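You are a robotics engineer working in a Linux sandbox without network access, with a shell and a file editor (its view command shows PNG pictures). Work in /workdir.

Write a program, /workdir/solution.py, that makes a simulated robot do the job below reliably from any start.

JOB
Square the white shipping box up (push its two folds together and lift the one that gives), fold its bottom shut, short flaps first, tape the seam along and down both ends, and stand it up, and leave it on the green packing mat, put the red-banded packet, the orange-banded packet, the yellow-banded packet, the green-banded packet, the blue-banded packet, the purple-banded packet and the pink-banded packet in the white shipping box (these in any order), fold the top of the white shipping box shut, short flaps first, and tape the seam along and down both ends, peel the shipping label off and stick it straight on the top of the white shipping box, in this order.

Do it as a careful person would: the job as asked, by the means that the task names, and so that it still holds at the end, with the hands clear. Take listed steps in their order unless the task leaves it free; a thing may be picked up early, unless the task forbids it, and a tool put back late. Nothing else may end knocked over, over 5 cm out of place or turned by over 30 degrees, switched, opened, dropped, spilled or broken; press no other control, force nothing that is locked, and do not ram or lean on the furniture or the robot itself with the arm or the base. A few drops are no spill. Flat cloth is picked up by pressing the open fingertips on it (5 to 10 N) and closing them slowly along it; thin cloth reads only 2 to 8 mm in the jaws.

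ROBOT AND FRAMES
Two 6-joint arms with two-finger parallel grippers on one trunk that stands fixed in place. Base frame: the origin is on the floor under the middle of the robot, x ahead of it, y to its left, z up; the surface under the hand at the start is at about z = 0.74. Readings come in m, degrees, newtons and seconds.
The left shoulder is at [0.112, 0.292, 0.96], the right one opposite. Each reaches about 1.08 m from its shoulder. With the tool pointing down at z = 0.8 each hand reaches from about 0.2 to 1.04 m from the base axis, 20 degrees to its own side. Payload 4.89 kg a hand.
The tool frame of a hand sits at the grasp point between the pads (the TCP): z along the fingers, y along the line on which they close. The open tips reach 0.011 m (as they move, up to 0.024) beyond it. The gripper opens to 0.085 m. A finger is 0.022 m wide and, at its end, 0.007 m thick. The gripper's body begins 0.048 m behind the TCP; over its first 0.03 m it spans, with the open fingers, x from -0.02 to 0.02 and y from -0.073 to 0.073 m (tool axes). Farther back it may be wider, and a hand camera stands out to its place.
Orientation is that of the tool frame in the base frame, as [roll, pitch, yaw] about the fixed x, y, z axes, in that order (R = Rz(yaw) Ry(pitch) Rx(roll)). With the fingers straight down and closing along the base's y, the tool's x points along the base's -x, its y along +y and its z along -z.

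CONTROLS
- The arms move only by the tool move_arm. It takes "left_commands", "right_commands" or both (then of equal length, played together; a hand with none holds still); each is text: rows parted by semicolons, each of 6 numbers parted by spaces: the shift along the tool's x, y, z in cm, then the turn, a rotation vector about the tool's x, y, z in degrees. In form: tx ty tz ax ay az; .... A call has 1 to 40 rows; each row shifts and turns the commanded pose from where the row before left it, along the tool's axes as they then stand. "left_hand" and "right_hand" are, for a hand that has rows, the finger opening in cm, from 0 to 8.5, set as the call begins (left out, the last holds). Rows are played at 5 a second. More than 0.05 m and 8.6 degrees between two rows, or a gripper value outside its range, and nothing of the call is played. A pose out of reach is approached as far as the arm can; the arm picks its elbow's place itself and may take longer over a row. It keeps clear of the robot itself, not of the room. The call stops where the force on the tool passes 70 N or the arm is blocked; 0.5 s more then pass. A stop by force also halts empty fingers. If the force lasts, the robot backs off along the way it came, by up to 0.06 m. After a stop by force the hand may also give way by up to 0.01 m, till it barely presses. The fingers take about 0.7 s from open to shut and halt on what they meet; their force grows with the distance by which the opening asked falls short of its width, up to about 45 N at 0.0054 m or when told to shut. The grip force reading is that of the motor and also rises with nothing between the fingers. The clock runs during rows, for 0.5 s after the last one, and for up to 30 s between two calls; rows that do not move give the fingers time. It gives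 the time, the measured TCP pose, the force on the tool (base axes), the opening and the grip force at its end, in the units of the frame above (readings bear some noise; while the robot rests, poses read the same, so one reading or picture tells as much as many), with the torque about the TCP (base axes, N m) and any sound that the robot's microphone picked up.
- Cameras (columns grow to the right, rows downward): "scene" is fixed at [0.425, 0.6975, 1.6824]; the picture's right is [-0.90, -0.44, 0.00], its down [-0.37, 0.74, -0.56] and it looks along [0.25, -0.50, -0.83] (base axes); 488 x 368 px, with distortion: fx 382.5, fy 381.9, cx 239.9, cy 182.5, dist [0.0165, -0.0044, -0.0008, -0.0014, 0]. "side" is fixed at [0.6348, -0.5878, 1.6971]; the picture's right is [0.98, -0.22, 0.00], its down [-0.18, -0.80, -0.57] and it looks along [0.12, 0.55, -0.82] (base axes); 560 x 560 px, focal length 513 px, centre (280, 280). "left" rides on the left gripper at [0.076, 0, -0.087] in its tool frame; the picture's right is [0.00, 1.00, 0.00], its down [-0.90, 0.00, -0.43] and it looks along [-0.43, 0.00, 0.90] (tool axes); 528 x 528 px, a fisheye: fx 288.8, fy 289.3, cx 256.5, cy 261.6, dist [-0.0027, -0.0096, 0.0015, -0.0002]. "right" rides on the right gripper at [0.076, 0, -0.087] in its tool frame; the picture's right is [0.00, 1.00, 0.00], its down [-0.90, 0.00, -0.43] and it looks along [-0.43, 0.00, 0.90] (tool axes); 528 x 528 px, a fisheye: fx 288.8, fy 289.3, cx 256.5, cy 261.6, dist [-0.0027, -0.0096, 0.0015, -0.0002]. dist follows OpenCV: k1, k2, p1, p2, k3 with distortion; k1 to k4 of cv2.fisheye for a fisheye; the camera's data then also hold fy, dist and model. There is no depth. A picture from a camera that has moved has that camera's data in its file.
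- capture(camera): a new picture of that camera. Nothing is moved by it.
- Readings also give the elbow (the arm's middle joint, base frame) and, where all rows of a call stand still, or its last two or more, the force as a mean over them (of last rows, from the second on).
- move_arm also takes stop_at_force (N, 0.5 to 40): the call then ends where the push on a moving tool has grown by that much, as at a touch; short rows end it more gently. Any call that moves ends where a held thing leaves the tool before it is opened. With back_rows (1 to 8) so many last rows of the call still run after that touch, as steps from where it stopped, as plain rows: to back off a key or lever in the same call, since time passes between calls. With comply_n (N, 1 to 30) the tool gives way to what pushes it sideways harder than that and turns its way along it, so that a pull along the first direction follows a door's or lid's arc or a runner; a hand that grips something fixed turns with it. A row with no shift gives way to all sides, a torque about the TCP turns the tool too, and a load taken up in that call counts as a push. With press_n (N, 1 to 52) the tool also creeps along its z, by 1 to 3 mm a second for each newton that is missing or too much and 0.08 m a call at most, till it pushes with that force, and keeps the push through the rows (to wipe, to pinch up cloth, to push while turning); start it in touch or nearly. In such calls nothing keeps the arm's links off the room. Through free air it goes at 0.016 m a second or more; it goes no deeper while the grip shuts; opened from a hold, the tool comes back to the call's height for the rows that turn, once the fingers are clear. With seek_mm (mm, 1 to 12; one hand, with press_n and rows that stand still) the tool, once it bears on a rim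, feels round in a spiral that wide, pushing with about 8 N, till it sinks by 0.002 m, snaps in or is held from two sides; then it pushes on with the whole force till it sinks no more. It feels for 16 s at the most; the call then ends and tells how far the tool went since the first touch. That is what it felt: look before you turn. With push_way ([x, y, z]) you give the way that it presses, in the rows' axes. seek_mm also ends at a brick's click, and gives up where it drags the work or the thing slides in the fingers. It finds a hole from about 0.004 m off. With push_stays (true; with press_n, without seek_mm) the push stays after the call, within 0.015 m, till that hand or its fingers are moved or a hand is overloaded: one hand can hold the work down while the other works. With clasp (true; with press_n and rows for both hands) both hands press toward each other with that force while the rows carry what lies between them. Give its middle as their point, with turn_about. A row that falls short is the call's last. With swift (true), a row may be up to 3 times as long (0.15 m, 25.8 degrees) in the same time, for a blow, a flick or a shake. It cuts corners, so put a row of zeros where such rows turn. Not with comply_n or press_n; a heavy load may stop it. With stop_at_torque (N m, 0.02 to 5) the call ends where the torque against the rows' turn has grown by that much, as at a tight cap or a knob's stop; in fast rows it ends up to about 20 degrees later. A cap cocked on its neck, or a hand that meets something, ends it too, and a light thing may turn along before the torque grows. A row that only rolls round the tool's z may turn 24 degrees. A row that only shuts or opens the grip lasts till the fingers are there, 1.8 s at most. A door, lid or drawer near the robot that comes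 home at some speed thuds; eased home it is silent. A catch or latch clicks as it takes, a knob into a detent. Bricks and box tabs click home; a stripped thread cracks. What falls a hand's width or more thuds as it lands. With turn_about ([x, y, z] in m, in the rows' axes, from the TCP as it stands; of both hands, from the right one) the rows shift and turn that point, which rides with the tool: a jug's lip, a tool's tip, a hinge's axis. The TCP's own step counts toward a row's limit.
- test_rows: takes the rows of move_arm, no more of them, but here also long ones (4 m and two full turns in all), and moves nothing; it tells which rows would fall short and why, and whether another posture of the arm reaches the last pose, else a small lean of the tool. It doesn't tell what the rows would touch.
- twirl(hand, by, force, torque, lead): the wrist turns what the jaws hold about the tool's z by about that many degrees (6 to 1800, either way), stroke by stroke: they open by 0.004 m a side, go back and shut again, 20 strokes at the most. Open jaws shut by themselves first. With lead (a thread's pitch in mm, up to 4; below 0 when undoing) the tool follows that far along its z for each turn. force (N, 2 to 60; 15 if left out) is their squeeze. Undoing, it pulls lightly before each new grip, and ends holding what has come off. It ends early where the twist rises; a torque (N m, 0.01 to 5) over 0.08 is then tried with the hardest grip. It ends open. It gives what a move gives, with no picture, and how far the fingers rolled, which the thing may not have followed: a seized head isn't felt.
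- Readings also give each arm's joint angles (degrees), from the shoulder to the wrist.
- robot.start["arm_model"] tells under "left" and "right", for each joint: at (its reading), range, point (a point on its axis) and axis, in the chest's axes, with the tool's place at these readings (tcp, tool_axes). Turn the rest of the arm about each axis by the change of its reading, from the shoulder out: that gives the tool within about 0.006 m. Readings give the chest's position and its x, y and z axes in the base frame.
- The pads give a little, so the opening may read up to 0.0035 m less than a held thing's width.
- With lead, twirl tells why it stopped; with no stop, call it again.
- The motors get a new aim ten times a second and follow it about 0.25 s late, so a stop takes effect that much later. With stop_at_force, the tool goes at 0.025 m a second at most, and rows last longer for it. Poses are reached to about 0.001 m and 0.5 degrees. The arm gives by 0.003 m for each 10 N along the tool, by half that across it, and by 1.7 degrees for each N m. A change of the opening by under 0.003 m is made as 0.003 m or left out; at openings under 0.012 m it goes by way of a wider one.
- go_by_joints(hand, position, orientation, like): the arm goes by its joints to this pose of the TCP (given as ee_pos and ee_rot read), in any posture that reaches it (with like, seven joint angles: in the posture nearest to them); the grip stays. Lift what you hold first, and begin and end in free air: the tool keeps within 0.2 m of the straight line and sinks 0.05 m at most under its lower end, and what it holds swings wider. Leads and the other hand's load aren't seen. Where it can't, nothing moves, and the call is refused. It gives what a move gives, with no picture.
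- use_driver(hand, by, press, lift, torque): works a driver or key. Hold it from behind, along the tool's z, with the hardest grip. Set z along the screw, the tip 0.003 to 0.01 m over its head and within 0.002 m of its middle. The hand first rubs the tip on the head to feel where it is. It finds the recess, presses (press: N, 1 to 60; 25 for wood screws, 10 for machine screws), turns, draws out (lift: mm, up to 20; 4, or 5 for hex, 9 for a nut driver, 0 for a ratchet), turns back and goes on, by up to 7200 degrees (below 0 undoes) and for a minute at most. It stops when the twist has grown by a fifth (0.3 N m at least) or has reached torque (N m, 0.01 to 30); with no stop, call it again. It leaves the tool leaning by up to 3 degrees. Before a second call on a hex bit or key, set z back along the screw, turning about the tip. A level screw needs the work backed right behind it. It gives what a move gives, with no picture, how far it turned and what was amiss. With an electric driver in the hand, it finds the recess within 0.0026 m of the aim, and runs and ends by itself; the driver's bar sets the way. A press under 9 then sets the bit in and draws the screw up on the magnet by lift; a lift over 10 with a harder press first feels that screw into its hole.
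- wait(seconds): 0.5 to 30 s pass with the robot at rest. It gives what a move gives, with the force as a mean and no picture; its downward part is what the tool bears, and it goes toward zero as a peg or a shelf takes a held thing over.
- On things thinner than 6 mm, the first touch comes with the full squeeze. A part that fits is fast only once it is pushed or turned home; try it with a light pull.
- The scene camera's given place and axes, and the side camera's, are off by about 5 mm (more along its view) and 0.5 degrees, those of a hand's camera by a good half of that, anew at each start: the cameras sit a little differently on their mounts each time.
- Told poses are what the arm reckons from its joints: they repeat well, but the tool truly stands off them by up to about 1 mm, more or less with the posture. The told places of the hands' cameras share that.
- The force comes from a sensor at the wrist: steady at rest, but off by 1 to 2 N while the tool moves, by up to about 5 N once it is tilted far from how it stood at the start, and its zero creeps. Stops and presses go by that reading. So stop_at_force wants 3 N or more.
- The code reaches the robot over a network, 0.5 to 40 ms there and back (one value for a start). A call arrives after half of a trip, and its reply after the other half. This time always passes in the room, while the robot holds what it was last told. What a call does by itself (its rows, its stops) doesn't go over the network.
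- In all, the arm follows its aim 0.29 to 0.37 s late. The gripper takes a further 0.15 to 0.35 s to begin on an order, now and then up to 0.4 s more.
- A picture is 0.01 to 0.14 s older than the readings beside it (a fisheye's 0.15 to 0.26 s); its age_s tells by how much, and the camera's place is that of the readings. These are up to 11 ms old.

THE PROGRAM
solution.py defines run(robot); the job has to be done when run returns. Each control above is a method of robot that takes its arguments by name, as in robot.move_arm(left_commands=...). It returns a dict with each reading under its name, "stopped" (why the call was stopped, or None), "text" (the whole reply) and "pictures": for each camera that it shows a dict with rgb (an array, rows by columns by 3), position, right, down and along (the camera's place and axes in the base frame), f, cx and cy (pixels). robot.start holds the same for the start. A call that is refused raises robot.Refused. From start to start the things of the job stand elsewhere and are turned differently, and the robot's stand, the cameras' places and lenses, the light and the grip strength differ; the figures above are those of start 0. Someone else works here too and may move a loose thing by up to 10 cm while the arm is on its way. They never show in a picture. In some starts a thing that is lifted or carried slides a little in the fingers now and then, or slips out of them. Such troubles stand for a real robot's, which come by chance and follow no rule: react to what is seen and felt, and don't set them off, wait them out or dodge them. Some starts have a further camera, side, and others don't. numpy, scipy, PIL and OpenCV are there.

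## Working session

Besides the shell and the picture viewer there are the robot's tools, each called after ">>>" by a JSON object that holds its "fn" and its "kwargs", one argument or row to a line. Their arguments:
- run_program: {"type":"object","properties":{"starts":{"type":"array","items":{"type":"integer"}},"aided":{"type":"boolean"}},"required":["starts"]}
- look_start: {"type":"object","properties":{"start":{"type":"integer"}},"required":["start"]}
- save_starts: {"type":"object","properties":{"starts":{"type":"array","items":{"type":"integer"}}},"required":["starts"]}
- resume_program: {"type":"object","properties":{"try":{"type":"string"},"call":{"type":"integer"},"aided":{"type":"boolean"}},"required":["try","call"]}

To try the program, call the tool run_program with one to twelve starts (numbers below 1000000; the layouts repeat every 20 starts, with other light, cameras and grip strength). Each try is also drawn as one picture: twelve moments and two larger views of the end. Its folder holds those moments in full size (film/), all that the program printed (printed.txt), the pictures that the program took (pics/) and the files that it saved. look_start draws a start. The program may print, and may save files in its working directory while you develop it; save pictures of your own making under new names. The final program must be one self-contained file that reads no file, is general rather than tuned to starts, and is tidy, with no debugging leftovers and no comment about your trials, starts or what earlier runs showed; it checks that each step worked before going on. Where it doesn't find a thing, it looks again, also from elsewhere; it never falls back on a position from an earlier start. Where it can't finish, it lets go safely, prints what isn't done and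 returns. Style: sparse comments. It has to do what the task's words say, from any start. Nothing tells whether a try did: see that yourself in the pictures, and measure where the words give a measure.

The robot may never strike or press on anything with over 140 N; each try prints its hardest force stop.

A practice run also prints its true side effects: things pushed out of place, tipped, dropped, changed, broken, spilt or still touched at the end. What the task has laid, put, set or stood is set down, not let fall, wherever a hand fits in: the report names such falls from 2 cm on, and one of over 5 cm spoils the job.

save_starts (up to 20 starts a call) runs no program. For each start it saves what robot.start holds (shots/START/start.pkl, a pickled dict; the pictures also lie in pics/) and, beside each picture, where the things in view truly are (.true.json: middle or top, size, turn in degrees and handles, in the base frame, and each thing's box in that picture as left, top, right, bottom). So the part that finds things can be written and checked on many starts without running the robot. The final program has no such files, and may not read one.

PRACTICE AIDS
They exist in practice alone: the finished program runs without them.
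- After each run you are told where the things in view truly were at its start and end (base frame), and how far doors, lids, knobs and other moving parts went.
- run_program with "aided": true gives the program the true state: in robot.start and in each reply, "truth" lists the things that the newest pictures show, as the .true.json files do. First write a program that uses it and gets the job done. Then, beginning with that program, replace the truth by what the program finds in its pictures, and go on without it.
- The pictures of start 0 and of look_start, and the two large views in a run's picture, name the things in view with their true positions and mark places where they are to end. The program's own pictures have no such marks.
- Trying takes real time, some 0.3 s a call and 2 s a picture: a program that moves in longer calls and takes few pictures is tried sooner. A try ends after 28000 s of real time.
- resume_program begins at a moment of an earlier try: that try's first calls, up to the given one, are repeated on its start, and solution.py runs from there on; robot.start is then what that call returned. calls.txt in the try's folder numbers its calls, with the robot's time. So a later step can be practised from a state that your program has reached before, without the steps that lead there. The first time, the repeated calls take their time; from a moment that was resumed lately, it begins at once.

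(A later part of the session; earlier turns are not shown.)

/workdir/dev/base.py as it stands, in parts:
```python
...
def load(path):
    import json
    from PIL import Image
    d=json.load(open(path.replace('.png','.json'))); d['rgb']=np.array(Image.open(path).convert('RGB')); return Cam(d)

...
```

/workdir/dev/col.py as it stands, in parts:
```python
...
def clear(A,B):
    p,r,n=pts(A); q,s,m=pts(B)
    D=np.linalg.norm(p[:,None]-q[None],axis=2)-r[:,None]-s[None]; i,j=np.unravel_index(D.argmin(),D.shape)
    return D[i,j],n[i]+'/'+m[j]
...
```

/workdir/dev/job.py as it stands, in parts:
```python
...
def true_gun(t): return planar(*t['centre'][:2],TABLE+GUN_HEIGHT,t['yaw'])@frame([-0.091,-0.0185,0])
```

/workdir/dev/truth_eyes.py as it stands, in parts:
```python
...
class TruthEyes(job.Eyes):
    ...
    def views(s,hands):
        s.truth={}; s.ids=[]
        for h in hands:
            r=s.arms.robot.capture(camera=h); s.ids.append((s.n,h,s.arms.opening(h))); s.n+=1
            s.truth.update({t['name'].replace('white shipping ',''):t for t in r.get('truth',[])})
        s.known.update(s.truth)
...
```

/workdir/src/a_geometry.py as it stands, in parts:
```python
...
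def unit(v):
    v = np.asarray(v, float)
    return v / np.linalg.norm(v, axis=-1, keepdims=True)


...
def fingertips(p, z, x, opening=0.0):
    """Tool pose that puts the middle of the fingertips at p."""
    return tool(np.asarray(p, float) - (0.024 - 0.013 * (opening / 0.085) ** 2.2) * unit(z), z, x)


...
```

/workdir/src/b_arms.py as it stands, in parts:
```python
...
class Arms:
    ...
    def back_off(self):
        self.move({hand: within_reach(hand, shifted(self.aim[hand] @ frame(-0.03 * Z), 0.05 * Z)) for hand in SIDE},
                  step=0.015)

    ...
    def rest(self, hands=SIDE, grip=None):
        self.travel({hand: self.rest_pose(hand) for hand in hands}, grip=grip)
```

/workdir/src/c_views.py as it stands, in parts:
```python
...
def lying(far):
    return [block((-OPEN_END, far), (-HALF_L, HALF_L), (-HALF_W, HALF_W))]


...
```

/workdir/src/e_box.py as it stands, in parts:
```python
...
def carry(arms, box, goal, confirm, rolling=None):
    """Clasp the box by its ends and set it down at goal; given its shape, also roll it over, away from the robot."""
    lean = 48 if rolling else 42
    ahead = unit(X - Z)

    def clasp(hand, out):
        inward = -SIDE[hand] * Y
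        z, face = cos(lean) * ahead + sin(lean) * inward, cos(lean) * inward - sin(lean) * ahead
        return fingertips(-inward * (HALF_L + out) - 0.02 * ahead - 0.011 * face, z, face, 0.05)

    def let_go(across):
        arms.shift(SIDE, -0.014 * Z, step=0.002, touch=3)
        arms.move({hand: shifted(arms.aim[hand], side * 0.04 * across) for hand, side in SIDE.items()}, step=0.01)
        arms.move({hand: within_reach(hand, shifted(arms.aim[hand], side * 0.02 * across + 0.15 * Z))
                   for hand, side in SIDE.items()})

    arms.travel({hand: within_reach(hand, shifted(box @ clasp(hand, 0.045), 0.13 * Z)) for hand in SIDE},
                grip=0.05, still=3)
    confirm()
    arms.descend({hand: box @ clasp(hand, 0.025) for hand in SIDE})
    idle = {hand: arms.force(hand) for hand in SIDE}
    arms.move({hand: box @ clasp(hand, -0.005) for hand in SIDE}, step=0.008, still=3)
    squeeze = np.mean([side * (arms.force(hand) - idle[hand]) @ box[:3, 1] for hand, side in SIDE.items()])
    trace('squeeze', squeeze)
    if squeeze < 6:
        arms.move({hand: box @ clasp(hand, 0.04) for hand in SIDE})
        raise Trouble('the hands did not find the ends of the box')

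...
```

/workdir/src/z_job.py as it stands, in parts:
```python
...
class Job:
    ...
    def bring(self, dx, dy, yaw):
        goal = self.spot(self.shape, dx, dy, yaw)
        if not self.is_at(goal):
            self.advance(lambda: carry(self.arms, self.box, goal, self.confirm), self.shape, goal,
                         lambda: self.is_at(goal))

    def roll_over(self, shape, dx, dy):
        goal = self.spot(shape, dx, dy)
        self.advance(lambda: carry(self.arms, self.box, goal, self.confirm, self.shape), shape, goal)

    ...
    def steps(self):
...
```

```bash
cd /workdir && cat src/g_packets.py src/h_label.py src/z_job.py dev/job.py dev/truth_eyes.py solution.py
```

```text
# ---------------------------------------------------------------- packets

PACKET = np.array([0.094, 0.043, 0.02])
PACKET_GRASP = tool([0, 0, 0.028], -Z, X)
FLOOR = 0.007 - LID
# Places in the box (across, along, layer): flat, and out of the way of the short flaps when these are bent in.
SLOTS = [(x, y, 0) for x in (0.053, -0.056, -0.002) for y in (0.051, -0.051)] + [(0, 0, 1)]


def packet_grasp(packet, box):
    """Of the two grasps across the packet, one in reach whose camera stays off the box."""
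    options = [packet @ planar(0, 0, 0, turn) @ PACKET_GRASP for turn in (0, 180)]
    options = [P for P in options if in_reach('left', P) and in_reach('left', shifted(P, 0.1 * Z))]

    def merit(P):
        camera = apply(inv(box) @ P, [0.076, 0, 0])
        return min(camera[1], HALF_L + 0.06) * 5000 - abs(roll_of('left', P))

    return max(options, key=merit, default=None)


def pick_packet(arms, grasp):
    arms.go('left', shifted(grasp, 0.035 * Z), grip=0.061)
    if arms.go('left', grasp, step=0.005, touch=10):
        arms.shift(['left'], 0.06 * Z)
        raise Trouble('the fingers landed on a packet')
    arms.grip('left', 0.034)
    if not 0.038 < arms.opening('left') < 0.048:
        arms.grip('left', 0.061)
        arms.shift(['left'], 0.06 * Z)
        raise Trouble('the fingers missed a packet')
    arms.go('left', [shifted(grasp, 0.05 * Z), raised('left', grasp, CLEAR)], step=0.03, carrying=True)


def stow_packet(arms, box, slot):
    x, y, layer = slot
    laid = planar(x, y, FLOOR + layer * PACKET[2], -90 if y >= 0 else 90)
    lean = 18 if x > 0.02 else -25 if x < -0.02 else 0
    edge = frame(laid[:3, 3] - np.sign(lean) * PACKET[1] / 2 * X)
    rolled = edge @ frame(R=rot(Y, -lean)) @ inv(edge)
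    down = box @ rolled @ laid @ PACKET_GRASP
    level = box @ shifted(laid, [-x, -0.2 * y, 0.05]) @ PACKET_GRASP
    above = raised('left', level, CLEAR)
    arms.go('left', [above, level, shifted(down, 0.024 * Z)], step=0.025, still=2, carrying=True)
    arms.go('left', shifted(down, 0.001 * Z), step=0.002, touch=5, carrying=True)
    trace('short by', arms.aim['left'][2, 3] - down[2, 3], arms.force('left'))
    arms.grip('left', 0.05)
    arms.go('left', [arms.aim['left'] @ frame(-0.025 * Z), level, above], step=0.025)


# ---------------------------------------------------------------- the label

def pinch(label, x, height, pitch):
    """The right hand's pose for holding the label's near end by its faces."""
    return label @ fingertips([x, 0, height], [cos(pitch), 0, -sin(pitch)], Y)


def peel_label(arms, label):
    arms.travel({'right': pinch(label, -0.11, 0.12, 22)}, grip=0.022)
    arms.go('right', pinch(label, -0.085, 0.008, 22), step=0.025, still=2)
    if arms.go('right', pinch(label, -0.046, 0.004, 22), step=0.005, touch=5):
        arms.go('right', [pinch(label, -0.1, 0.008, 22), pinch(label, -0.11, 0.12, 22)], step=0.02)
        raise Trouble('the fingers ran into the label feeder')
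    arms.grip('right', 0)
    arms.go('right', [pinch(label, -0.045, 0.025, 22), pinch(label, -0.035, 0.07, 26), pinch(label, -0.03, 0.15, 35)],
            step=0.006)


def dab(arms, label, x, y=0.0):
    def finger(height):
        return touching(apply(label, [x, y, height]), Z, label[:3, :3] @ [-sin(20), 0, -cos(20)], -X)

    hold_down(arms, finger(0.012), finger(0), 0, 8)


def lay_label(arms, spot):
    """Lay the far end down first, pin it with the left hand, let go and press the rest on."""
    def held(height):
        return pinch(spot, 0.06 - np.sqrt(0.105 ** 2 - height ** 2), height, 35)

    arms.go('right', [shifted(held(0.085), 0.04 * Z), held(0.085)], step=0.02, still=3)
    arms.go('right', [held(height) for height in (0.07, 0.055, 0.04, 0.028, 0.017)], step=0.005, still=2)
    trace('laid', things(arms).get('shipping label'))
    arms.travel({'left': fingertips(apply(spot, [0.06, 0, 0.08]), spot[:3, :3] @ [-sin(20), 0, -cos(20)], -X)}, grip=0)
    for x in (0.048, 0.024, 0):
        dab(arms, spot, x)
        if x:
            arms.shift(['left'], 0.012 * Z)
    trace('pinned', things(arms).get('shipping label'))
    arms.grip('right', 0.018)
    arms.go('right', [pinch(spot, -0.09, 0.017, 35), pinch(spot, -0.14, 0.1, 35)], step=0.006)
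    trace('let go', things(arms).get('shipping label'))
    for x in (-0.024, -0.048):
        arms.shift(['left'], 0.025 * Z)
        dab(arms, spot, x)
    arms.shift(['left'], 0.1 * Z)


# ---------------------------------------------------------------- the job

def placed(shape, x, y, yaw):
    return planar(x, y, TABLE - np.vstack(shape)[:, 2].min(), yaw)


class Job:
    def __init__(self, robot):
        self.arms = Arms(robot)
        self.eyes = Eyes(self.arms)
        self.shape, self.box = FLAT, None

    def spot(self, shape, dx, dy, yaw=0):
        return placed(shape, self.eyes.mat[0, 3] + dx, self.eyes.mat[1, 3] + dy, yaw)

    def confirm(self):
        self.eyes.confirm_box(self.shape, self.box)

    def advance(self, action, shape, expected, done=lambda: True):
        """Act until the box is seen in that shape."""
        for _ in range(4):
            try:
                action()
            except Trouble as trouble:
                print('Trying again:', trouble)
                self.arms.back_off()
            self.shape, self.box = self.eyes.find_box([(shape, expected), (self.shape, self.box)])
            if self.shape is shape and done():
                return
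        raise Trouble('the box did not come into shape')

    def is_at(self, goal, distance=0.02, turn=5):
        return np.all(np.less(gap(self.box, goal), (distance, turn)))

    def bring(self, dx, dy, yaw):
        goal = self.spot(self.shape, dx, dy, yaw)
        if not self.is_at(goal):
            self.advance(lambda: carry(self.arms, self.box, goal, self.confirm), self.shape, goal,
                         lambda: self.is_at(goal))

    def roll_over(self, shape, dx, dy):
        goal = self.spot(shape, dx, dy)
        self.advance(lambda: carry(self.arms, self.box, goal, self.confirm, self.shape), shape, goal)

    def toward_middle(self):
        return np.clip(-self.eyes.mat[1, 3], -0.04, 0.04)

    def square(self):
        self.box = self.eyes.survey()
        goal = self.spot(FLAT, -0.06, -0.005)
        if not self.is_at(goal, 0.008, 3):
            self.advance(lambda: drag_flat(self.arms, self.box, goal, self.confirm), FLAT, goal,
                         lambda: self.is_at(goal, 0.012, 4))
        tube = lying(OPEN_END)
        self.advance(lambda: square_up(self.arms, self.box, self.confirm), tube, self.spot(tube, -0.06, 0.088))
        self.roll_over(standing(OPEN_END, 0, 0), -0.06, self.toward_middle())

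    def fold(self, depth, bend):
        self.advance(lambda: fold_short_flaps(self.arms, self.box, bend, self.confirm), standing(depth, 88, 0), self.box)
        self.bring(-0.06, self.toward_middle(), TAPING_YAW)
        self.advance(lambda: fold_long_flaps(self.arms, self.box, self.confirm), standing(depth, 90, 50), self.box)

    def tape(self, depth):
        grasp = take_gun(self.arms, self.eyes.find_gun(), self.eyes.confirm_gun)
        tape_seam(self.arms, self.box, GUN_GRASP, lambda: self.eyes.confirm_box(self.shape, self.box, ['left']))
        put_gun_back(self.arms, grasp)
        self.shape, self.box = self.eyes.find_box([(standing(depth, 90, 90), self.box)])
        self.eyes.taped(self.box)

    def stand_up(self):
        self.bring(-0.07, 0.02, 0)
        self.roll_over(lying(LID), -0.04, 0.03)
        self.roll_over(standing(LID, 0, 0), -0.06, 0.025)
        self.bring(-0.06, 0, 0)

    def pack(self):
        self.arms.rest(['right'])
        packets = self.eyes.find_packets()
        for name, slot in zip(sorted(packets, key=lambda name: packets[name][0, 3]), SLOTS):
            grasp = packet_grasp(packets[name], self.box)
            self.arms.travel({'left': shifted(grasp, 0.1 * Z)}, grip=0.061, still=3)
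            packet = self.eyes.close_look(name, packets[name])
            pick_packet(self.arms, packet_grasp(packet, self.box))
            stow_packet(self.arms, self.box, slot)
        self.eyes.look_into(self.box)
        self.shape, self.box = self.eyes.find_box([(self.shape, self.box)])

    def label(self):
        self.bring(-0.04, 0, 0)
        peel_label(self.arms, self.eyes.find_label())
        lay_label(self.arms, self.box @ planar(0.036, 0, LID, 90))
        self.eyes.check_label(self.box)

    def steps(self):
        return [('square the box up', self.square),
                ('fold its bottom shut', lambda: self.fold(OPEN_END, 147)),
                ('tape its bottom', lambda: self.tape(OPEN_END)),
                ('stand it up', self.stand_up),
                ('put the packets in', self.pack),
                ('fold its top shut', lambda: self.fold(LID, 144)),
                ('tape its top', lambda: self.tape(LID)),
                ('stick the label on', self.label)]


import glob
import numpy as np
np.set_printoptions(precision=4,suppress=True,linewidth=200)
def trace(*a): print(*[np.round(v,4) if isinstance(v,(np.ndarray,float)) else v for v in a])
for _f in sorted(glob.glob('/workdir/src/*.py')): exec(compile(open(_f).read(),_f,'exec'))
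def things(arms): return {t['name'].replace('white shipping ',''):t for t in arms.reply.get('truth',[])}
def tell(arms,tag=''):
    th=things(arms)
    o=' '.join('%s=%.0f'%(''.join(w[0] for w in n.split()[1:]).upper()+('k' if 'back' in n else ''),t['now']) for n,t in sorted(th.items()) if 'now' in t and abs(t['now'])>0.6)
    for k in('box','box inside'):
        if k in th: o+=' %s %s %s'%(k,th[k].get('centre',th[k].get('top')),th[k]['yaw'])
    print('%s t=%.0f'%(tag,arms.reply['clock']),o)
def snap(arms,c='side'):
    r=arms.robot.capture(camera=c); arms.reply=dict(arms.reply,truth=r.get('truth',[])); return r

def true_mat(arms): return things(arms)['green packing mat']['top'][:2]
def true_flat(arms):
    t=things(arms)['box']; M=planar(*t['centre'][:2],TABLE,t['yaw']+90); return M@frame([0,-0.085,0])
def true_box(arms,z):
    t=things(arms)['box inside']; return planar(*t['top'][:2],z,wrap(t['yaw']+90,180))
def true_gun(t): return planar(*t['centre'][:2],TABLE+GUN_HEIGHT,t['yaw'])@frame([-0.091,-0.0185,0])
"""Eyes that take the real pictures but answer from the true state, and log both."""
import job,pickle
from job import *
class TruthEyes(job.Eyes):
    def __init__(s,arms): super().__init__(arms); s.log=[]; s.n=0; s.known={}
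    def views(s,hands):
        s.truth={}; s.ids=[]
        for h in hands:
            r=s.arms.robot.capture(camera=h); s.ids.append((s.n,h,s.arms.opening(h))); s.n+=1
            s.truth.update({t['name'].replace('white shipping ',''):t for t in r.get('truth',[])})
        s.known.update(s.truth)
    def rec(s,kind,**k):
        s.log.append(dict(kind=kind,ids=s.ids,truth=s.truth,mat=s.mat,**k)); pickle.dump(s.log,open('log.pkl','wb'))
    def tbox(s,shape):
        t=s.truth.get('box inside')
        if t is None: print('no truth for box'); return None
        M=placed(shape,*t['top'][:2],wrap(t['yaw']+90,180))
        if shape is FLAT: return M@frame([0.045,-0.085,0])
        if len(shape)==1: return M@frame([0.045 if shape[0][:,0].max()>0.1 else -0.045,0,0])
        return M
    def survey(s):
        s.look_down(np.array([0.77,0,TABLE]),0.48,back=0.08)
        s.mat=planar(*s.truth['green packing mat']['top'][:2],TABLE,0); b=s.tbox(FLAT); s.rec('survey',shape=FLAT,pose=b); return b
    def find_box(s,cands):
        shape,g=cands[0]; top=g[2,3]+np.vstack(shape)[:,2].max()
        s.look_down(np.array([*g[:2,3],top]),np.interp(top-TABLE,[0,0.19],[0.42,0.29]))
        b=s.tbox(shape); s.rec('box',cands=cands,shape=shape,pose=b)
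        print('box t=%.0f'%s.arms.reply['clock'],(b-g)[:2,3].round(3),round(yaw_of(b)-yaw_of(g)),' '.join('%s=%.0f'%(''.join(w[0] for w in n.split()[1:]),t['now']) for n,t in sorted(s.truth.items()) if 'now' in t and abs(t['now'])>2 and abs(t['now']-90)>2))
        return shape,b
    def confirm_box(s,shape,box,hands=SIDE):
        s.views(hands); b=s.tbox(shape); s.rec('confirm',shape=shape,guess=box,pose=b)
        if b is not None and gap(b,box)[0]>0.01: raise Trouble('MOVED %s'%(b-box)[:2,3])
    def find_gun(s):
        s.arms.rest(['left'])
        s.look_down(apply(s.mat,[0.02,-0.31,0.04]),0.36,0.04,0.05,['right']); s.rec('gun')
        if 'blue tape gun' not in s.truth: s.views(['side','scene']) if 0 else None
        return true_gun(s.truth['blue tape gun']) if 'blue tape gun' in s.truth else s.seen_gun()
    def confirm_gun(s,gun):
        s.views(['right']); s.rec('gun2',guess=gun); return true_gun(s.truth['blue tape gun']) if 'blue tape gun' in s.truth else gun
    def taped(s,box):
        s.look_down(box[:3,3]+LID*Z,0.2,0.3); s.rec('tape',pose=box)
    def find_packets(s):
        s.look_down(apply(s.mat,[0.03,0.39,0]),0.42,0.04,0.06,['left']); s.rec('packets')
        return {n:planar(*t['centre'][:2],TABLE,t['yaw']) for n,t in s.truth.items() if 'packet' in n}
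    def close_look(s,name,guess):
        s.views(['left']); s.rec('packet',name=name,guess=guess); t=s.truth[name]; p=planar(*t['centre'][:2],TABLE,t['yaw'])
        if gap(p,guess)[0]>0.01: print('MOVED',name,(p-guess)[:2,3])
        return p
    def look_into(s,box):
        s.look_down(box[:3,3],0.36,0.02,0.0,['left']); s.rec('into',pose=box)
    def find_label(s):
        s.arms.rest(['left'])
        s.look_down(apply(s.mat,[0.05,-0.47,0.075]),0.3,0.04,0.08,['right']); s.rec('label')
        t=s.truth['shipping label']; return planar(*t['centre'][:2],LABEL_HEIGHT,t['yaw']+90)
    def check_label(s,box):
        s.look_down(box[:3,3]+LID*Z,0.3); s.rec('labelled',pose=box); t=s.truth.get('shipping label'); print(t and (apply(inv(box),t['centre']),t['yaw'],t['tilt'],t['foot_top_z']))
import sys; sys.path.insert(0,'/workdir/dev')
from job import *
from base import looking
def run(robot):
    arms=Arms(robot); arms.rest(grip=0.085)
    for y in (-0.03,0.10):
        arms.go('left',looking([0.80,y,0.93],[0.97,y,0.83],-Z),still=2); snap(arms,'left')
    arms.rest()
```

```bash
cd /workdir && cat dev/mock.py dev/mockrun.py dev/col.py dev/mont.py dev/ortho.py; sed -n 1,70p dev/base.py; cat shots/0/pics/*left*.true.json | head -c 5000; ls shots/0 shots/0/pics
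```

```text
"""Kinematic stand-in: plays the motion code without the simulator, reports reach and clearances."""
import sys; sys.path.insert(0,'/workdir/dev')
import job
from job import *
import col
class Mock(job.Arms):
    def __init__(s,mat):
        s.aim={h:s.rest_pose(h) for h in SIDE}; s.sounds=[]; s.w={h:0.085 for h in SIDE}; s.mat=mat; s.tag=''; s.worst={}; s.q={h:None for h in SIDE}; s.gun=None; s.n=0; s.width=0.022; s.ticks=0
    def force(s,h): s.ticks+=1; return np.zeros(3)
    def opening(s,h): return s.width
    def wait(s,t): pass
    def press(s,*a): return 0
    def note(s,k,v,why=''):
        k=(s.tag,k)
        if k not in s.worst or v<s.worst[k][0]: s.worst[k]=(v,why)
    def move(s,ways,step=0.04,turn=7.5,grip=None,still=0,touch=None,carrying=False,**k):
        ways={h:[w] if isinstance(w,np.ndarray) else list(w) for h,w in ways.items()}
        for h in ways:
            if grip is not None: s.w[h]=grip
        for row in s.rows(ways,max(step,0.025),turn):
            s.aim.update(row); C={}
            for h in SIDE:
                P=s.aim[h]
                if h in row:
                    st,_,ac=wrist(h,P[:3,3],P[:3,2])
                    s.note('reach',0.99-st,h); s.note('j7',(175-abs(roll_of(h,P)))/1000,h); s.note('sing',0.96-abs(ac@P[:3,2]),h)
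                    q,ok=col.solve(h,P,s.q[h]); s.q[h]=q if ok else None
                elif s.q[h] is None: s.q[h],_=col.solve(h,P)
                if s.q[h] is None: continue
                C[h]=col.caps(h,s.q[h],s.w[h])
                if h=='right' and s.gun is not None: C[h]+=col.gun_caps(P@inv(s.gun))
                if h not in row: continue
                p,r,n=col.pts(C[h]); mx,my=s.mat
                def boxd(name,lo,hi,skip=()):
                    d=np.linalg.norm(np.maximum(np.maximum(np.array(lo)-p,p-np.array(hi)),0),axis=1)-r+np.isin(n,skip); s.note(name,d.min(),h+' '+n[d.argmin()])
                boxd('table',[mx-0.19,-1,0.7],[2,1,0.74],('fin','roller','plate','roll','handle'))
                if s.gun is None and 'gun' not in s.tag: boxd('gun',[mx-0.06,my-0.36,0.74],[mx+0.2,my-0.235,0.797])
                if 'label' not in s.tag: boxd('feeder',[mx-0.13,my-0.6,0.74],[mx+0.25,my-0.39,0.816])
                if 'packet' not in s.tag: boxd('packets',[mx-0.19,my+0.24,0.74],[mx+0.3,my+0.6,0.761])
                ok=np.abs(p[:,1]-my)<0.2+r; d=((mx+0.175-p[:,0])*cos(30)+(p[:,2]-0.74)*sin(30))-r+~ok+(p[:,2]>1.1); s.note('poster',d.min(),h+' '+n[d.argmin()])
            if len(C)==2: s.note('arms',*col.clear(C['left'],C['right']))
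        return False
    def report(s,lim=0.012):
        return ['%s:%s=%.0f(%s)'%(t,k,v*1000,w) for (t,k),(v,w) in s.worst.items() if v<(lim if k not in('reach','j7','sing') else 0.002)]
import sys; sys.path.insert(0,'/workdir/dev')
from mock import *
import json,glob
job.trace=lambda *a:None
job.things=lambda a:{}
class Fake(job.Eyes):
    def views(s,h): pass
    def survey(s): s.look_down(np.array([0.77,0,TABLE]),0.48,back=0.08); t=s.T['white shipping box']; return planar(*t['centre'][:2],TABLE,t['yaw']+90)@frame([0,-0.085,0])
    def find_box(s,c):
        shape,g=c[0]; top=g[2,3]+np.vstack(shape)[:,2].max()
        s.look_down(np.array([*g[:2,3],top]),np.interp(top-TABLE,[0,0.19],[0.42,0.29])); return c[0]
    def confirm_box(s,*a): pass
    def find_gun(s): s.arms.rest(['left']); s.look_down(apply(s.mat,[0.02,-0.31,0.04]),0.36,0.04,0.05,['right']); return s.mat@frame([-0.078,-0.327,GUN_HEIGHT])
    def confirm_gun(s,g): return g
    def taped(s,box): s.look_down(box[:3,3]+LID*Z,0.2,0.3)
    def find_packets(s):
        s.arms.width=0.043; s.look_down(apply(s.mat,[0.03,0.39,0]),0.42,0.04,0.06,['left'])
        P={n:planar(*t['centre'][:2],TABLE,t['yaw']) for n,t in s.T.items() if 'packet' in n}
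        for p in P.values(): p[0,3]=min(p[0,3],0.9)
        return P
    def close_look(s,n,g): return g
    def look_into(s,box): s.arms.width=0.022; s.look_down(box[:3,3],0.36,0.02,0.0,['left'])
    def find_label(s): s.arms.rest(['left']); s.look_down(apply(s.mat,[0.05,-0.47,0.075]),0.3,0.04,0.08,['right']); t=s.T['shipping label']; return planar(*t['centre'][:2],LABEL_HEIGHT,t['yaw']+90)
    def check_label(s,b): pass
class M2(Mock):
    def force(s,h): s.ticks+=1; return SIDE[h]*np.array([-5,10.,0])*s.n
    def move(s,*a,**k): s.n+=1; return super().move(*a,**k)
for st in map(int,sys.argv[1:]):
    T={}
    for f in glob.glob(f'/workdir/shots/{st}/pics/*.true.json'):
        for t in json.load(open(f))['things']: T[t['name']]=t
    mat=T['green packing mat']['top'][:2]
    J=Job.__new__(Job); J.arms=a=M2(mat); J.eyes=Fake(a); J.eyes.T=T; J.eyes.mat=planar(*mat,TABLE,0); J.shape=FLAT
    def wrapfn(name):
        f=orig[name]
        def g(*x,**k):
            a.tag=a.step+'/'+name
            if name=='tape_seam': a.gun=GUN_GRASP
            r=f(*x,**k); a.gun=None; a.tag=a.step; return r
        setattr(job,name,g)
    if 'orig' not in globals(): orig={n:getattr(job,n) for n in 'carry drag_flat square_up fold_short_flaps fold_long_flaps take_gun tape_seam put_gun_back pick_packet stow_packet peel_label lay_label'.split()}
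    for n in orig: wrapfn(n)
    for (name,f),short in zip(J.steps(),'sq fb tb up pk ft tt lb'.split()):
        a.step=a.tag=short; f()
    print(st,mat,' '.join(a.report(0.006)))
from steps import *
import pickle
S0=pickle.load(open('/workdir/shots/0/start.pkl','rb')); KIN=kins(S0)
def caps(h,q,w=0.0):
    A,P,W=KIN[h].fk(q,True); z=A[:3,2]; c=A[:3,3]-0.242*z
    off=(P[1]-P[0]); lat=unit(P[4]-P[3])
    L=[('up',P[1],P[2]+off,0.06),('elb',P[2]+off*1.15,P[2],0.06),('fore',P[2],P[3],0.045),('w1',P[3]-0.02*lat,P[4]+0.01*lat,0.045),
       ('w2',P[4],c+0.015*unit(c-P[4]),0.045),('w3',c-0.015*z,A[:3,3]-0.10*z,0.042),
       ('kn',ap(A,[0,-0.045,-0.06]),ap(A,[0,0.045,-0.06]),0.025),
       ('cam',ap(A,[0.04,0,-0.12]),ap(A,[0.076,0,-0.092]),0.02),('cam2',ap(A,[-0.05,0,-0.125]),ap(A,[-0.05,0,-0.105]),0.022)]
    for s in (-1,1): L.append(('fin',ap(A,[0,s*(w/2+0.004),reach_tip(w)-0.011]),ap(A,[0,s*(0.015+w/2),-0.04]),0.011))
    return L
def gun_caps(G):
    return [('handle',ap(G,[-0.05,0,0]),ap(G,[0.07,0,0]),0.018),*[('roll',ap(G,[0.125+0.035*np.cos(a),0.026+0.035*np.sin(a),0]),ap(G,[0.125+0.035*np.cos(a+1.57),0.026+0.035*np.sin(a+1.57),0]),0.028) for a in (0,1.57,3.14,4.71)],
            ('plate',ap(G,[0.07,-0.01,-0.02]),ap(G,[0.225,-0.03,-0.02]),0.014),('roller',ap(G,[0.2325,-0.0355,-0.02]),ap(G,[0.2325,-0.0355,0.02]),0.012)]
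ts=np.linspace(0,1,9)[:,None]
def pts(L): return np.concatenate([a+(b-a)*ts for _,a,b,_ in L]),np.repeat([r for *_,r in L],len(ts)),np.repeat([n for n,*_ in L],len(ts))
def clear(A,B):
    p,r,n=pts(A); q,s,m=pts(B)
    D=np.linalg.norm(p[:,None]-q[None],axis=2)-r[:,None]-s[None]; i,j=np.unravel_index(D.argmin(),D.shape)
    return D[i,j],n[i]+'/'+m[j]
def floor(L,edge,skip=('fin',)):
    p,r,n=pts([l for l in L if l[0] not in skip]); d=np.hypot(np.maximum(p[:,2]-TABLE,0),np.maximum(edge-p[:,0],0))-r
    return d.min(),n[d.argmin()]
Q0={'left':np.array([10,20,90,110,90,0.]),'right':np.array([10,20,90,110,90,0.])}
def solve(h,M,q=None):
    q,ok=KIN[h].ik(M,Q0[h] if q is None else q,60); q[5]=(q[5]+180)%360-180; return q,ok and KIN[h].margin(q).min()>0 and q[2]>12
def holdT(th,x=0.05): return tool([x,0,0],[np.sin(np.radians(th)),0,-np.cos(np.radians(th))],-Y)
import sys,glob
from PIL import Image, ImageDraw
def mont(files,out,cols=3,size=600,crop=None):
    ims=[Image.open(f).convert('RGB') for f in files]
    if crop: ims=[i.crop(crop) for i in ims]
    h=max(int(i.size[1]*size/i.size[0]) for i in ims)
    W=Image.new('RGB',(size*min(cols,len(ims)),h*((len(ims)+cols-1)//cols)))
    for k,(i,f) in enumerate(zip(ims,files)):
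        j=i.resize((size,int(i.size[1]*size/i.size[0])),Image.LANCZOS); ImageDraw.Draw(j).text((3,3),f.split('/')[-1],fill=(255,255,0))
        W.paste(j,((k%cols)*size,(k//cols)*h))
    W.save(out)
if __name__=='__main__':
    run=sorted(glob.glob('/workdir/runs/%s*'%sys.argv[1]))[-1] if sys.argv[1]!='last' else sorted(glob.glob('/workdir/runs/*'))[-1]
    fs=[f for f in sorted(glob.glob(run+'/pics/*.png')) if not f.split('/')[-1].startswith('000_')]
    sel=sys.argv[2] if len(sys.argv)>2 else ':'
    fs=eval('fs[%s]'%sel) if ':' in sel else [fs[int(i)] for i in sel.split(',')]
    mont(fs,'/workdir/v/m.png',int(sys.argv[3]) if len(sys.argv)>3 else 3,int(sys.argv[4]) if len(sys.argv)>4 else 500, eval(sys.argv[5]) if len(sys.argv)>5 else None)
    print(run,[f.split('/')[-1] for f in fs])
from base import *
from PIL import Image, ImageDraw
def grid_img(cam,M,xr,yr,res,step=0.01,lab=2):
    im=Image.fromarray(cam.ortho(M,xr,yr,res)); d=ImageDraw.Draw(im,'RGBA')
    for k in range(int(np.ceil(xr[0]/step)),int(xr[1]/step)+1):
        v=(k*step-xr[0])/res; d.line([(0,v),(im.size[0],v)],fill=(0,255,255,110 if k%lab==0 else 40))
        if k%lab==0: d.text((1,v),'%d'%round(k*step*1000),fill=(255,0,0))
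    for k in range(int(np.ceil(yr[0]/step)),int(yr[1]/step)+1):
        v=(k*step-yr[0])/res; d.line([(v,0),(v,im.size[1])],fill=(0,255,255,110 if k%lab==0 else 40))
        if k%lab==0: d.text((v,1),'%d'%round(k*step*1000),fill=(255,0,0))
    return im
def hcat(ims,out):
    W=Image.new('RGB',(sum(i.size[0] for i in ims),max(i.size[1] for i in ims))); x=0
    for i in ims: W.paste(i,(x,0)); x+=i.size[0]
    W.save(out)
import numpy as np, cv2
from scipy.spatial.transform import Rotation as Rot

def unit(v):
    v=np.asarray(v,float); return v/np.linalg.norm(v)
def rot(axis,deg): return Rot.from_rotvec(unit(axis)*np.radians(deg)).as_matrix()
X,Y,Z=np.eye(3)
def T(p=(0,0,0),R=np.eye(3)):
    M=np.eye(4); M[:3,:3]=R; M[:3,3]=p; return M
def inv(M): return T(-M[:3,:3].T@M[:3,3],M[:3,:3].T)
def ap(M,p): return np.asarray(p,float)@M[:3,:3].T+M[:3,3]
def tool(p,z,y=None,x=None):
    z=unit(z)
    if y is None: y=np.cross(z,x)
    y=unit(np.asarray(y,float)-z*np.dot(y,z))
    return T(p,np.c_[np.cross(y,z),y,z])
def between(A,B,s):
    rv=Rot.from_matrix(A[:3,:3].T@B[:3,:3]).as_rotvec()
    return T(A[:3,3]+(B[:3,3]-A[:3,3])*s,A[:3,:3]@Rot.from_rotvec(rv*s).as_matrix())
def gap(A,B):
    return np.linalg.norm(A[:3,3]-B[:3,3]),np.degrees(Rot.from_matrix(A[:3,:3].T@B[:3,:3]).magnitude())
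CAM=T([0.076,0,-0.087],Rot.from_matrix(np.array([[0,1,0],[-0.9025,0,-0.4306],[-0.4306,0,0.9025]]).T).as_matrix())
def looking(eye,target,up):
    z=unit(np.subtract(target,eye)); x=unit(np.cross(z,up))
    return T(eye,np.c_[x,np.cross(z,x),z])@inv(CAM)

class Cam:
    def __init__(s,d):
        s.d=d; s.rgb=d.get('rgb'); s.p=np.array(d['position'],float)
        s.R=Rot.from_matrix(np.c_[d['right'],d['down'],d['along']]).as_matrix()
        s.f=np.array([d['f'],d.get('fy',d['f'])]); s.c=np.array([d['cx'],d['cy']])
        s.model=d.get('model'); s.k=np.array(d.get('dist',[0]*5),float)
    def project(s,P):
        P=np.asarray(P,float); q=(P-s.p)@s.R
        if s.model=='fisheye':
            r=np.hypot(q[...,0],q[...,1])+1e-12; t=np.arctan2(r,q[...,2]); k=s.k; t2=t*t
            u=q[...,:2]*(t*(1+t2*(k[0]+t2*(k[1]+t2*(k[2]+t2*k[3]))))/r)[...,None]
        else:
            u=q[...,:2]/np.maximum(q[...,2:],1e-3); x,y=u[...,0],u[...,1]; r2=x*x+y*y; k=s.k
            g=1+r2*(k[0]+r2*(k[1]+r2*k[4]))
            u=np.stack([x*g+2*k[2]*x*y+k[3]*(r2+2*x*x),y*g+k[2]*(r2+2*y*y)+2*k[3]*x*y],-1)
        return u*s.f+s.c
    def ray(s,uv):
        u=(np.asarray(uv,float)-s.c)/s.f; k=s.k
        if s.model=='fisheye':
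            d=np.linalg.norm(u,axis=-1)+1e-12; t=d.copy()
            for _ in range(8):
                t2=t*t; t=d/(1+t2*(k[0]+t2*(k[1]+t2*(k[2]+t2*k[3]))))
            q=np.concatenate([u*(np.sin(t)/d)[...,None],np.cos(t)[...,None]],-1)
        else:
            v=cv2.undistortPoints(u.reshape(-1,1,2),np.eye(3),k).reshape(u.shape)
            q=np.concatenate([v,np.ones_like(v[...,:1])],-1); q/=np.linalg.norm(q,axis=-1,keepdims=True)
        return q@s.R.T
    def on_plane(s,uv,z,n=Z):
        d=s.ray(uv); return s.p+d*((z-s.p@n)/(d@n))[...,None]
    def ortho(s,M,xr,yr,res):
        xs=np.arange(xr[0],xr[1],res); ys=np.arange(yr[0],yr[1],res)
        g=np.stack([*np.meshgrid(xs,ys,indexing='ij'),np.zeros((len(xs),len(ys)))],-1)
        uv=s.project(ap(M,g)).astype(np.float32)
        return cv2.remap(s.rgb,uv[...,0],uv[...,1],cv2.INTER_CUBIC)

def load(path):
    import json
    from PIL import Image
    d=json.load(open(path.replace('.png','.json'))); d['rgb']=np.array(Image.open(path).convert('RGB')); return Cam(d)

class Bot:
    def __init__(s,robot):
        s.robot=robot; s.r=robot.start; s.cmd={h:s.pose(h) for h in('left','right')}; s.verbose=True
    def pose(s,h): return T(s.r[h+'_ee_pos'],Rot.from_euler('xyz',s.r[h+'_ee_rot'],degrees=True).as_matrix())
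{"time_s": 0.0, "things": [{"name": "white shipping box", "centre": [0.74, 0.135, 0.742], "size": [0.26, 0.101, 0.004], "yaw": -90.0, "tilt": 0, "foot_top_z": [0.74, 0.743]}, {"name": "green packing mat", "top": [0.748, 0.05, 0.74], "size": [0.47, 0.345], "yaw": 90.0}, {"name": "red-banded packet", "centre": [0.609, 0.363, 0.75], "size": [0.094, 0.043, 0.02], "yaw": -157.0, "tilt": 0, "foot_top_z": [0.74, 0.761], "box": [174, 272, 228, 333]}, {"name": "white shipping box inside", "top": [0.695, 0.135, 0.828], "size": [0.248, 0.158], "yaw": -90.0}, {"name": "orange-banded packet", "centre": [0.72, 0.345, 0.75], "size": [0.094, 0.043, 0.02], "yaw": -92.0, "tilt": 0, "foot_top_z": [0.74, 0.761], "box": [170, 344, 228, 371]}, {"name": "yellow-banded packet", "centre": [0.846, 0.328, 0.75], "size": [0.094, 0.043, 0.02], "yaw": 8.0, "tilt": 0, "foot_top_z": [0.74, 0.761], "box": [183, 384, 216, 419]}, {"name": "green-banded packet", "centre": [0.919, 0.456, 0.75], "size": [0.094, 0.043, 0.02], "yaw": 60.0, "tilt": 0, "foot_top_z": [0.74, 0.761], "box": [242, 411, 287, 432]}, {"name": "blue-banded packet", "centre": [0.605, 0.477, 0.75], "size": [0.094, 0.043, 0.02], "yaw": -121.0, "tilt": 0, "foot_top_z": [0.74, 0.761], "box": [250, 277, 313, 322]}, {"name": "purple-banded packet", "centre": [0.745, 0.571, 0.75], "size": [0.094, 0.043, 0.02], "yaw": -177.0, "tilt": 0, "foot_top_z": [0.74, 0.761], "box": [318, 344, 346, 386]}, {"name": "pink-banded packet", "centre": [0.802, 0.459, 0.75], "size": [0.094, 0.043, 0.02], "yaw": -40.0, "tilt": 0, "foot_top_z": [0.74, 0.761], "box": [244, 373, 292, 408]}, {"name": "shipping label", "centre": [0.798, -0.415, 0.815], "size": [0.092, 0.12, 0.0], "yaw": -90.0, "tilt": 0, "foot_top_z": [0.815, 0.816], "box": [-60, 337, -32, 374]}, {"name":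 "white shipping box back bottom flap", "centre": [0.646, -0.035, 0.752], "handles": [[0.611, -0.077, 0.752]], "moves": "turns", "axis": [0.0, -1.0, 0.0], "pivot": [0.689, -0.035, 0.752], "now": 0.0, "shut_open": [90.0, 0.0], "box": [-24, 288, 68, 335]}, {"name": "white shipping box right bottom flap", "centre": [0.65, -0.08, 0.745], "handles": [[0.615, -0.053, 0.744]], "moves": "turns", "axis": [0.0, 1.0, -0.03], "pivot": [0.693, -0.08, 0.745], "now": -0.0, "shut_open": [90.0, 0.0], "box": [0, 290, 24, 293]}, {"name": "white shipping box front bottom flap", "centre": [0.646, 0.135, 0.742], "handles": [[0.611, 0.177, 0.742]], "moves": "turns", "axis": [0.0, 1.0, 0.0], "pivot": [0.689, 0.135, 0.742], "now": 0.0, "shut_open": [90.0, 0.0], "box": [24, 290, 145, 340]}, {"name": "white shipping box back wall", "centre": [0.74, -0.035, 0.752], "moves": "turns", "axis": [-1.0, 0.0, 0.0], "pivot": [0.74, -0.165, 0.75], "now": 178.0, "shut_open": [90.0, 0.0], "box": [-10, 321, 84, 374]}, {"name": "white shipping box right wall", "centre": [0.74, -0.08, 0.745], "moves": "turns", "axis": [-1.0, 0.0, 0.0], "pivot": [0.74, 0.005, 0.743], "now": 2.0, "shut_open": [90.0, 0.0]}]}shots/0:
pics
start.pkl

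shots/0/pics:
000_left.json
000_left.png
000_left.true.json
000_right.json
000_right.png
000_right.true.json
000_scene.json
000_scene.png
000_scene.true.json
000_side.json
000_side.png
000_side.true.json
```

View /workdir/start0/pics/000_side.png

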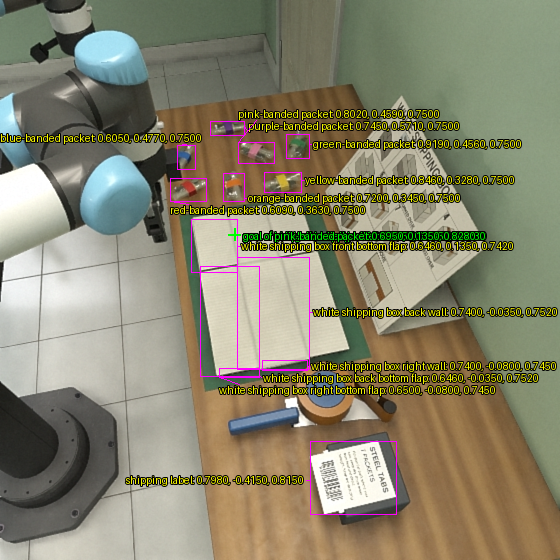

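```bash
cd /workdir && python3 - <<'E'
import re
p='src/e_box.py'; s=open(p).read()
s=s.replace("""    lean = 48 if rolling else 42
    ahead = unit(X - Z)
""","""    ahead = unit(X - Z) if rolling else unit(0.55 * X - Z)
""").replace("""        z, face = cos(lean) * ahead + sin(lean) * inward, cos(lean) * inward - sin(lean) * ahead
        return fingertips(-inward * (HALF_L + out) - 0.02 * ahead - 0.011 * face, z, face, 0.05)""","""        z, face = cos(47) * ahead + sin(47) * inward, cos(47) * inward - sin(47) * ahead
        return fingertips(-inward * (HALF_L + out) - 0.027 * ahead - 0.011 * face, z, face, 0.05)""")
open(p,'w').write(s)
p='src/z_job.py'; s=open(p).read()
s=s.replace("""        self.bring(-0.07, 0.02, 0)
        self.roll_over(lying(LID), -0.04, 0.03)""","""        self.bring(-0.07, 0.02, 0)
        self.roll_over(lying(LID), -0.055, 0.03)""")
open(p,'w').write(s)
E
time python3 dev/mockrun.py 0 7 8 18; python3 - <<'E'
import json,glob
for st in range(20):
    T={}
    for f in glob.glob(f'/workdir/shots/{st}/pics/*.true.json'):
        for t in json.load(open(f))['things']: T[t['name']]=t
    print(st,T['green packing mat']['top'][:2],[n for n in T if 'gun' in n and print(end='')],[ (t['centre'],t['yaw']) for n,t in T.items() if 'gun' in n], T['shipping label']['centre'],T['shipping label']['yaw'])
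E
```

```text
0 [0.748, 0.05] sq/square_up:gun=-11(right fin) sq/square_up:packets=-6(left fin) tb/take_gun:feeder=-2(right kn) tb/put_gun_back:feeder=-4(right kn) up/carry:gun=2(right kn) tt/take_gun:feeder=-2(right kn) tt/put_gun_back:feeder=-4(right kn)
7 [0.848, 0.05] sq/square_up:gun=-11(right fin) sq/square_up:packets=-6(left fin) fb/carry:reach=-36(right) tb/take_gun:feeder=-2(right kn) tb/put_gun_back:feeder=-4(right kn) up/carry:reach=-29(right) up/carry:gun=2(right kn) pk/stow_packet:reach=-0(left) ft/carry:reach=-26(right) tt/take_gun:feeder=-2(right kn) tt/put_gun_back:feeder=-4(right kn) lb/carry:reach=-18(right)
8 [0.698, -0.1] sq/square_up:gun=-11(right fin) sq/square_up:packets=-6(left fin) tb/take_gun:feeder=-4(right kn) tb/put_gun_back:feeder=-6(right kn) up/carry:gun=2(right kn) tt/take_gun:feeder=-4(right kn) tt/put_gun_back:feeder=-6(right kn)
18 [0.698, 0.1] sq/drag_flat:gun=2(right kn) sq/square_up:gun=-11(right fin) sq/square_up:packets=-6(left fin) tb/take_gun:feeder=-4(right kn) tb/put_gun_back:feeder=-5(right kn) up/carry:gun=2(right kn) tt/take_gun:feeder=-4(right kn) tt/put_gun_back:feeder=-5(right kn)
0 [0.748, 0.05] [] [] [0.798, -0.415, 0.815] -90.0
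1 [0.698, 0.05] [] [] [0.692, -0.428, 0.815] -106.0
2 [0.748, -0.05] [] [] [0.813, -0.52, 0.815] -120.0
3 [0.698, 0.0] [] [] [0.855, -0.45, 0.815] -89.0
4 [0.798, 0.0] [] [] [0.848, -0.465, 0.815] -90.0
5 [0.698, 0.0] [] [] [0.698, -0.454, 0.815] -97.0
6 [0.798, -0.05] [] [] [0.864, -0.536, 0.815] -119.0
7 [0.848, 0.05] [] [] [0.898, -0.415, 0.815] -90.0
8 [0.698, -0.1] [] [] [0.629, -0.594, 0.815] -89.0
9 [0.698, 0.05] [] [] [0.748, -0.415, 0.815] -90.0
10 [0.698, 0.0] [] [] [0.728, -0.491, 0.815] -82.0
11 [0.748, 0.0] [] [] [0.83, -0.463, 0.815] -119.0
12 [0.748, 0.05] [] [] [0.798, -0.415, 0.815] -90.0
13 [0.748, -0.05] [] [] [0.798, -0.515, 0.815] -90.0
14 [0.798, 0.0] [] [] [0.97, -0.459, 0.815] -97.0
15 [0.748, 0.0] [] [([0.726, -0.288, 0.769], -3.0)] [0.78, -0.482, 0.815] -69.0
16 [0.798, 0.05] [] [] [0.848, -0.415, 0.815] -90.0
17 [0.748, -0.1] [] [] [0.821, -0.577, 0.815] -126.0
18 [0.698, 0.1] [] [] [0.669, -0.412, 0.815] -119.0
19 [0.798, -0.05] [] [] [0.838, -0.566, 0.815] -89.0
real	0m22.954s
user	0m22.713s
sys	0m0.288s
```

```bash
cd /workdir && python3 - <<'E'
p='src/e_box.py'; s=open(p).read()
s=s.replace("""    ahead = unit(X - Z) if rolling else unit(0.55 * X - Z)
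""","""    ahead = unit(X - Z)
    centre = -0.027 * ahead if rolling else 0.022 * Z - 0.01 * X
""").replace("(HALF_L + out) - 0.027 * ahead - 0.011 * face","(HALF_L + out) + centre - 0.011 * face")
open(p,'w').write(s)
E
time python3 dev/mockrun.py 7 8 | tr ' ' '\n' | grep -v -e feeder -e square_up | tr '\n' ' '
```

```text
7 [0.848, 0.05] fin) fin) kn) kn) up/carry:reach=-3(right) up/carry:gun=2(right kn) pk/stow_packet:reach=-0(left) ft/carry:gun=-12(right kn) kn) kn) lb/carry:gun=-6(right kn) 8 [0.698, -0.1] fin) fin) kn) kn) up/carry:gun=2(right kn) kn) kn) 
real	0m11.584s
user	0m11.615s
sys	0m0.121s
```

```bash
cd /workdir && python3 - <<'E'
p='src/e_box.py'; s=open(p).read()
s=s.replace("side * 0.04 * across) for","side * 0.025 * across + 0.003 * Z) for").replace("side * 0.02 * across + 0.15 * Z","side * 0.04 * across + 0.15 * Z").replace("box @ clasp(hand, 0.025) for hand in SIDE})","box @ clasp(hand, 0.02) for hand in SIDE})")
open(p,'w').write(s)
p='src/z_job.py'; s=open(p).read()
s=s.replace("np.clip(-self.eyes.mat[1, 3], -0.04, 0.04)","np.clip(-self.eyes.mat[1, 3], -0.025, 0.04)")
open(p,'w').write(s)
E
sed -i "s/print(st,mat,' '.join(a.report(0.006)))/print(st,mat,' '.join(r for r in a.report(0.006) if 'gun:feeder' not in r and 'back:feeder' not in r and 'square_up' not in r))/" dev/mockrun.py
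time python3 dev/mockrun.py 7 8 18 16 19
```

```text
7 [0.848, 0.05] sq/carry:reach=1(right) up/carry:reach=-3(right) pk/stow_packet:reach=-0(left) ft/carry:gun=-9(right kn) lb/carry:gun=-6(right kn)
8 [0.698, -0.1] 
18 [0.698, 0.1] sq/drag_flat:gun=2(right kn) ft/carry:gun=-9(right kn) lb/carry:gun=-6(right kn)
16 [0.798, 0.05] ft/carry:gun=-9(right kn) lb/carry:gun=-6(right kn)
19 [0.798, -0.05] pk/stow_packet:reach=-11(left)
real	0m27.530s
user	0m27.483s
sys	0m0.164s
```

```bash
cd /workdir && python3 - <<'E'
p='src/e_box.py'; s=open(p).read()
s=s.replace("""    centre = -0.027 * ahead if rolling else 0.022 * Z - 0.01 * X
""","""    lean, camera_side = (47, 1) if rolling else (36, -1)
""").replace("""cos(47) * ahead + sin(47) * inward, cos(47) * inward - sin(47) * ahead""","""cos(lean) * ahead + sin(lean) * inward, cos(lean) * inward - sin(lean) * ahead""").replace("+ centre - 0.011 * face, z, face, 0.05)","- 0.027 * ahead - 0.011 * face, z, camera_side * face, 0.05)")
open(p,'w').write(s)
E
time python3 dev/mockrun.py 7 8 18 
```

```text
7 [0.848, 0.05] sq/carry:reach=1(right) up/carry:reach=-3(right) pk/stow_packet:reach=-0(left) ft/carry:gun=-5(right kn) lb/carry:gun=-1(right kn)
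8 [0.698, -0.1] 
18 [0.698, 0.1] sq/drag_flat:gun=2(right kn) ft/carry:gun=-5(right kn) lb/carry:gun=-1(right kn)
real	0m14.193s
user	0m14.166s
sys	0m0.170s
```

```bash
cd /workdir && sed -i 's/-0.025, 0.04)/-0.01, 0.04)/' src/z_job.py && python3 dev/mockrun.py 7 18 && cat > solution.py <<'E'
import sys; sys.path.insert(0,'/workdir/dev')
import job
from job import *
from truth_eyes import TruthEyes
def run(robot):
    J=Job(robot); J.eyes=TruthEyes(J.arms)
    for name,step in J.steps():
        print('==',name,round(J.arms.reply['clock'])); J.arms.sounds.clear()
        try: step()
        except Trouble as t: print('TROUBLE',t); break
        print({s:J.arms.sounds.count(s) for s in set(J.arms.sounds)})
    J.arms.back_off(); J.arms.rest()
E
python3 - <<'E'
p='/workdir/dev/truth_eyes.py'; s=open(p).read()
s=s.replace("""        if 'blue tape gun' not in s.truth: s.views(['side','scene']) if 0 else None
        return true_gun(s.truth['blue tape gun']) if 'blue tape gun' in s.truth else s.seen_gun()""","""        return true_gun(s.known['blue tape gun'])""")
open(p,'w').write(s)
E
grep -l "tape gun" runs/*/printed.txt | head -3; ls runs | tail -3; ls runs/033*; grep -rl "tape gun" runs/033*/ | head
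```

```text
7 [0.848, 0.05] sq/carry:reach=-0(right) up/carry:reach=-3(right) pk/stow_packet:reach=-0(left) ft/carry:gun=-1(right kn) lb/carry:gun=2(right kn)
18 [0.698, 0.1] sq/drag_flat:gun=2(right kn) ft/carry:gun=-1(right kn) lb/carry:gun=2(right kn)
runs/002_start0/printed.txt
runs/004_start0/printed.txt
runs/013_start0/printed.txt
035_start0
036_start0
037_start0
calls.txt
film
film.png
pics
printed.txt
solution.py
runs/033_start0/printed.txt
```

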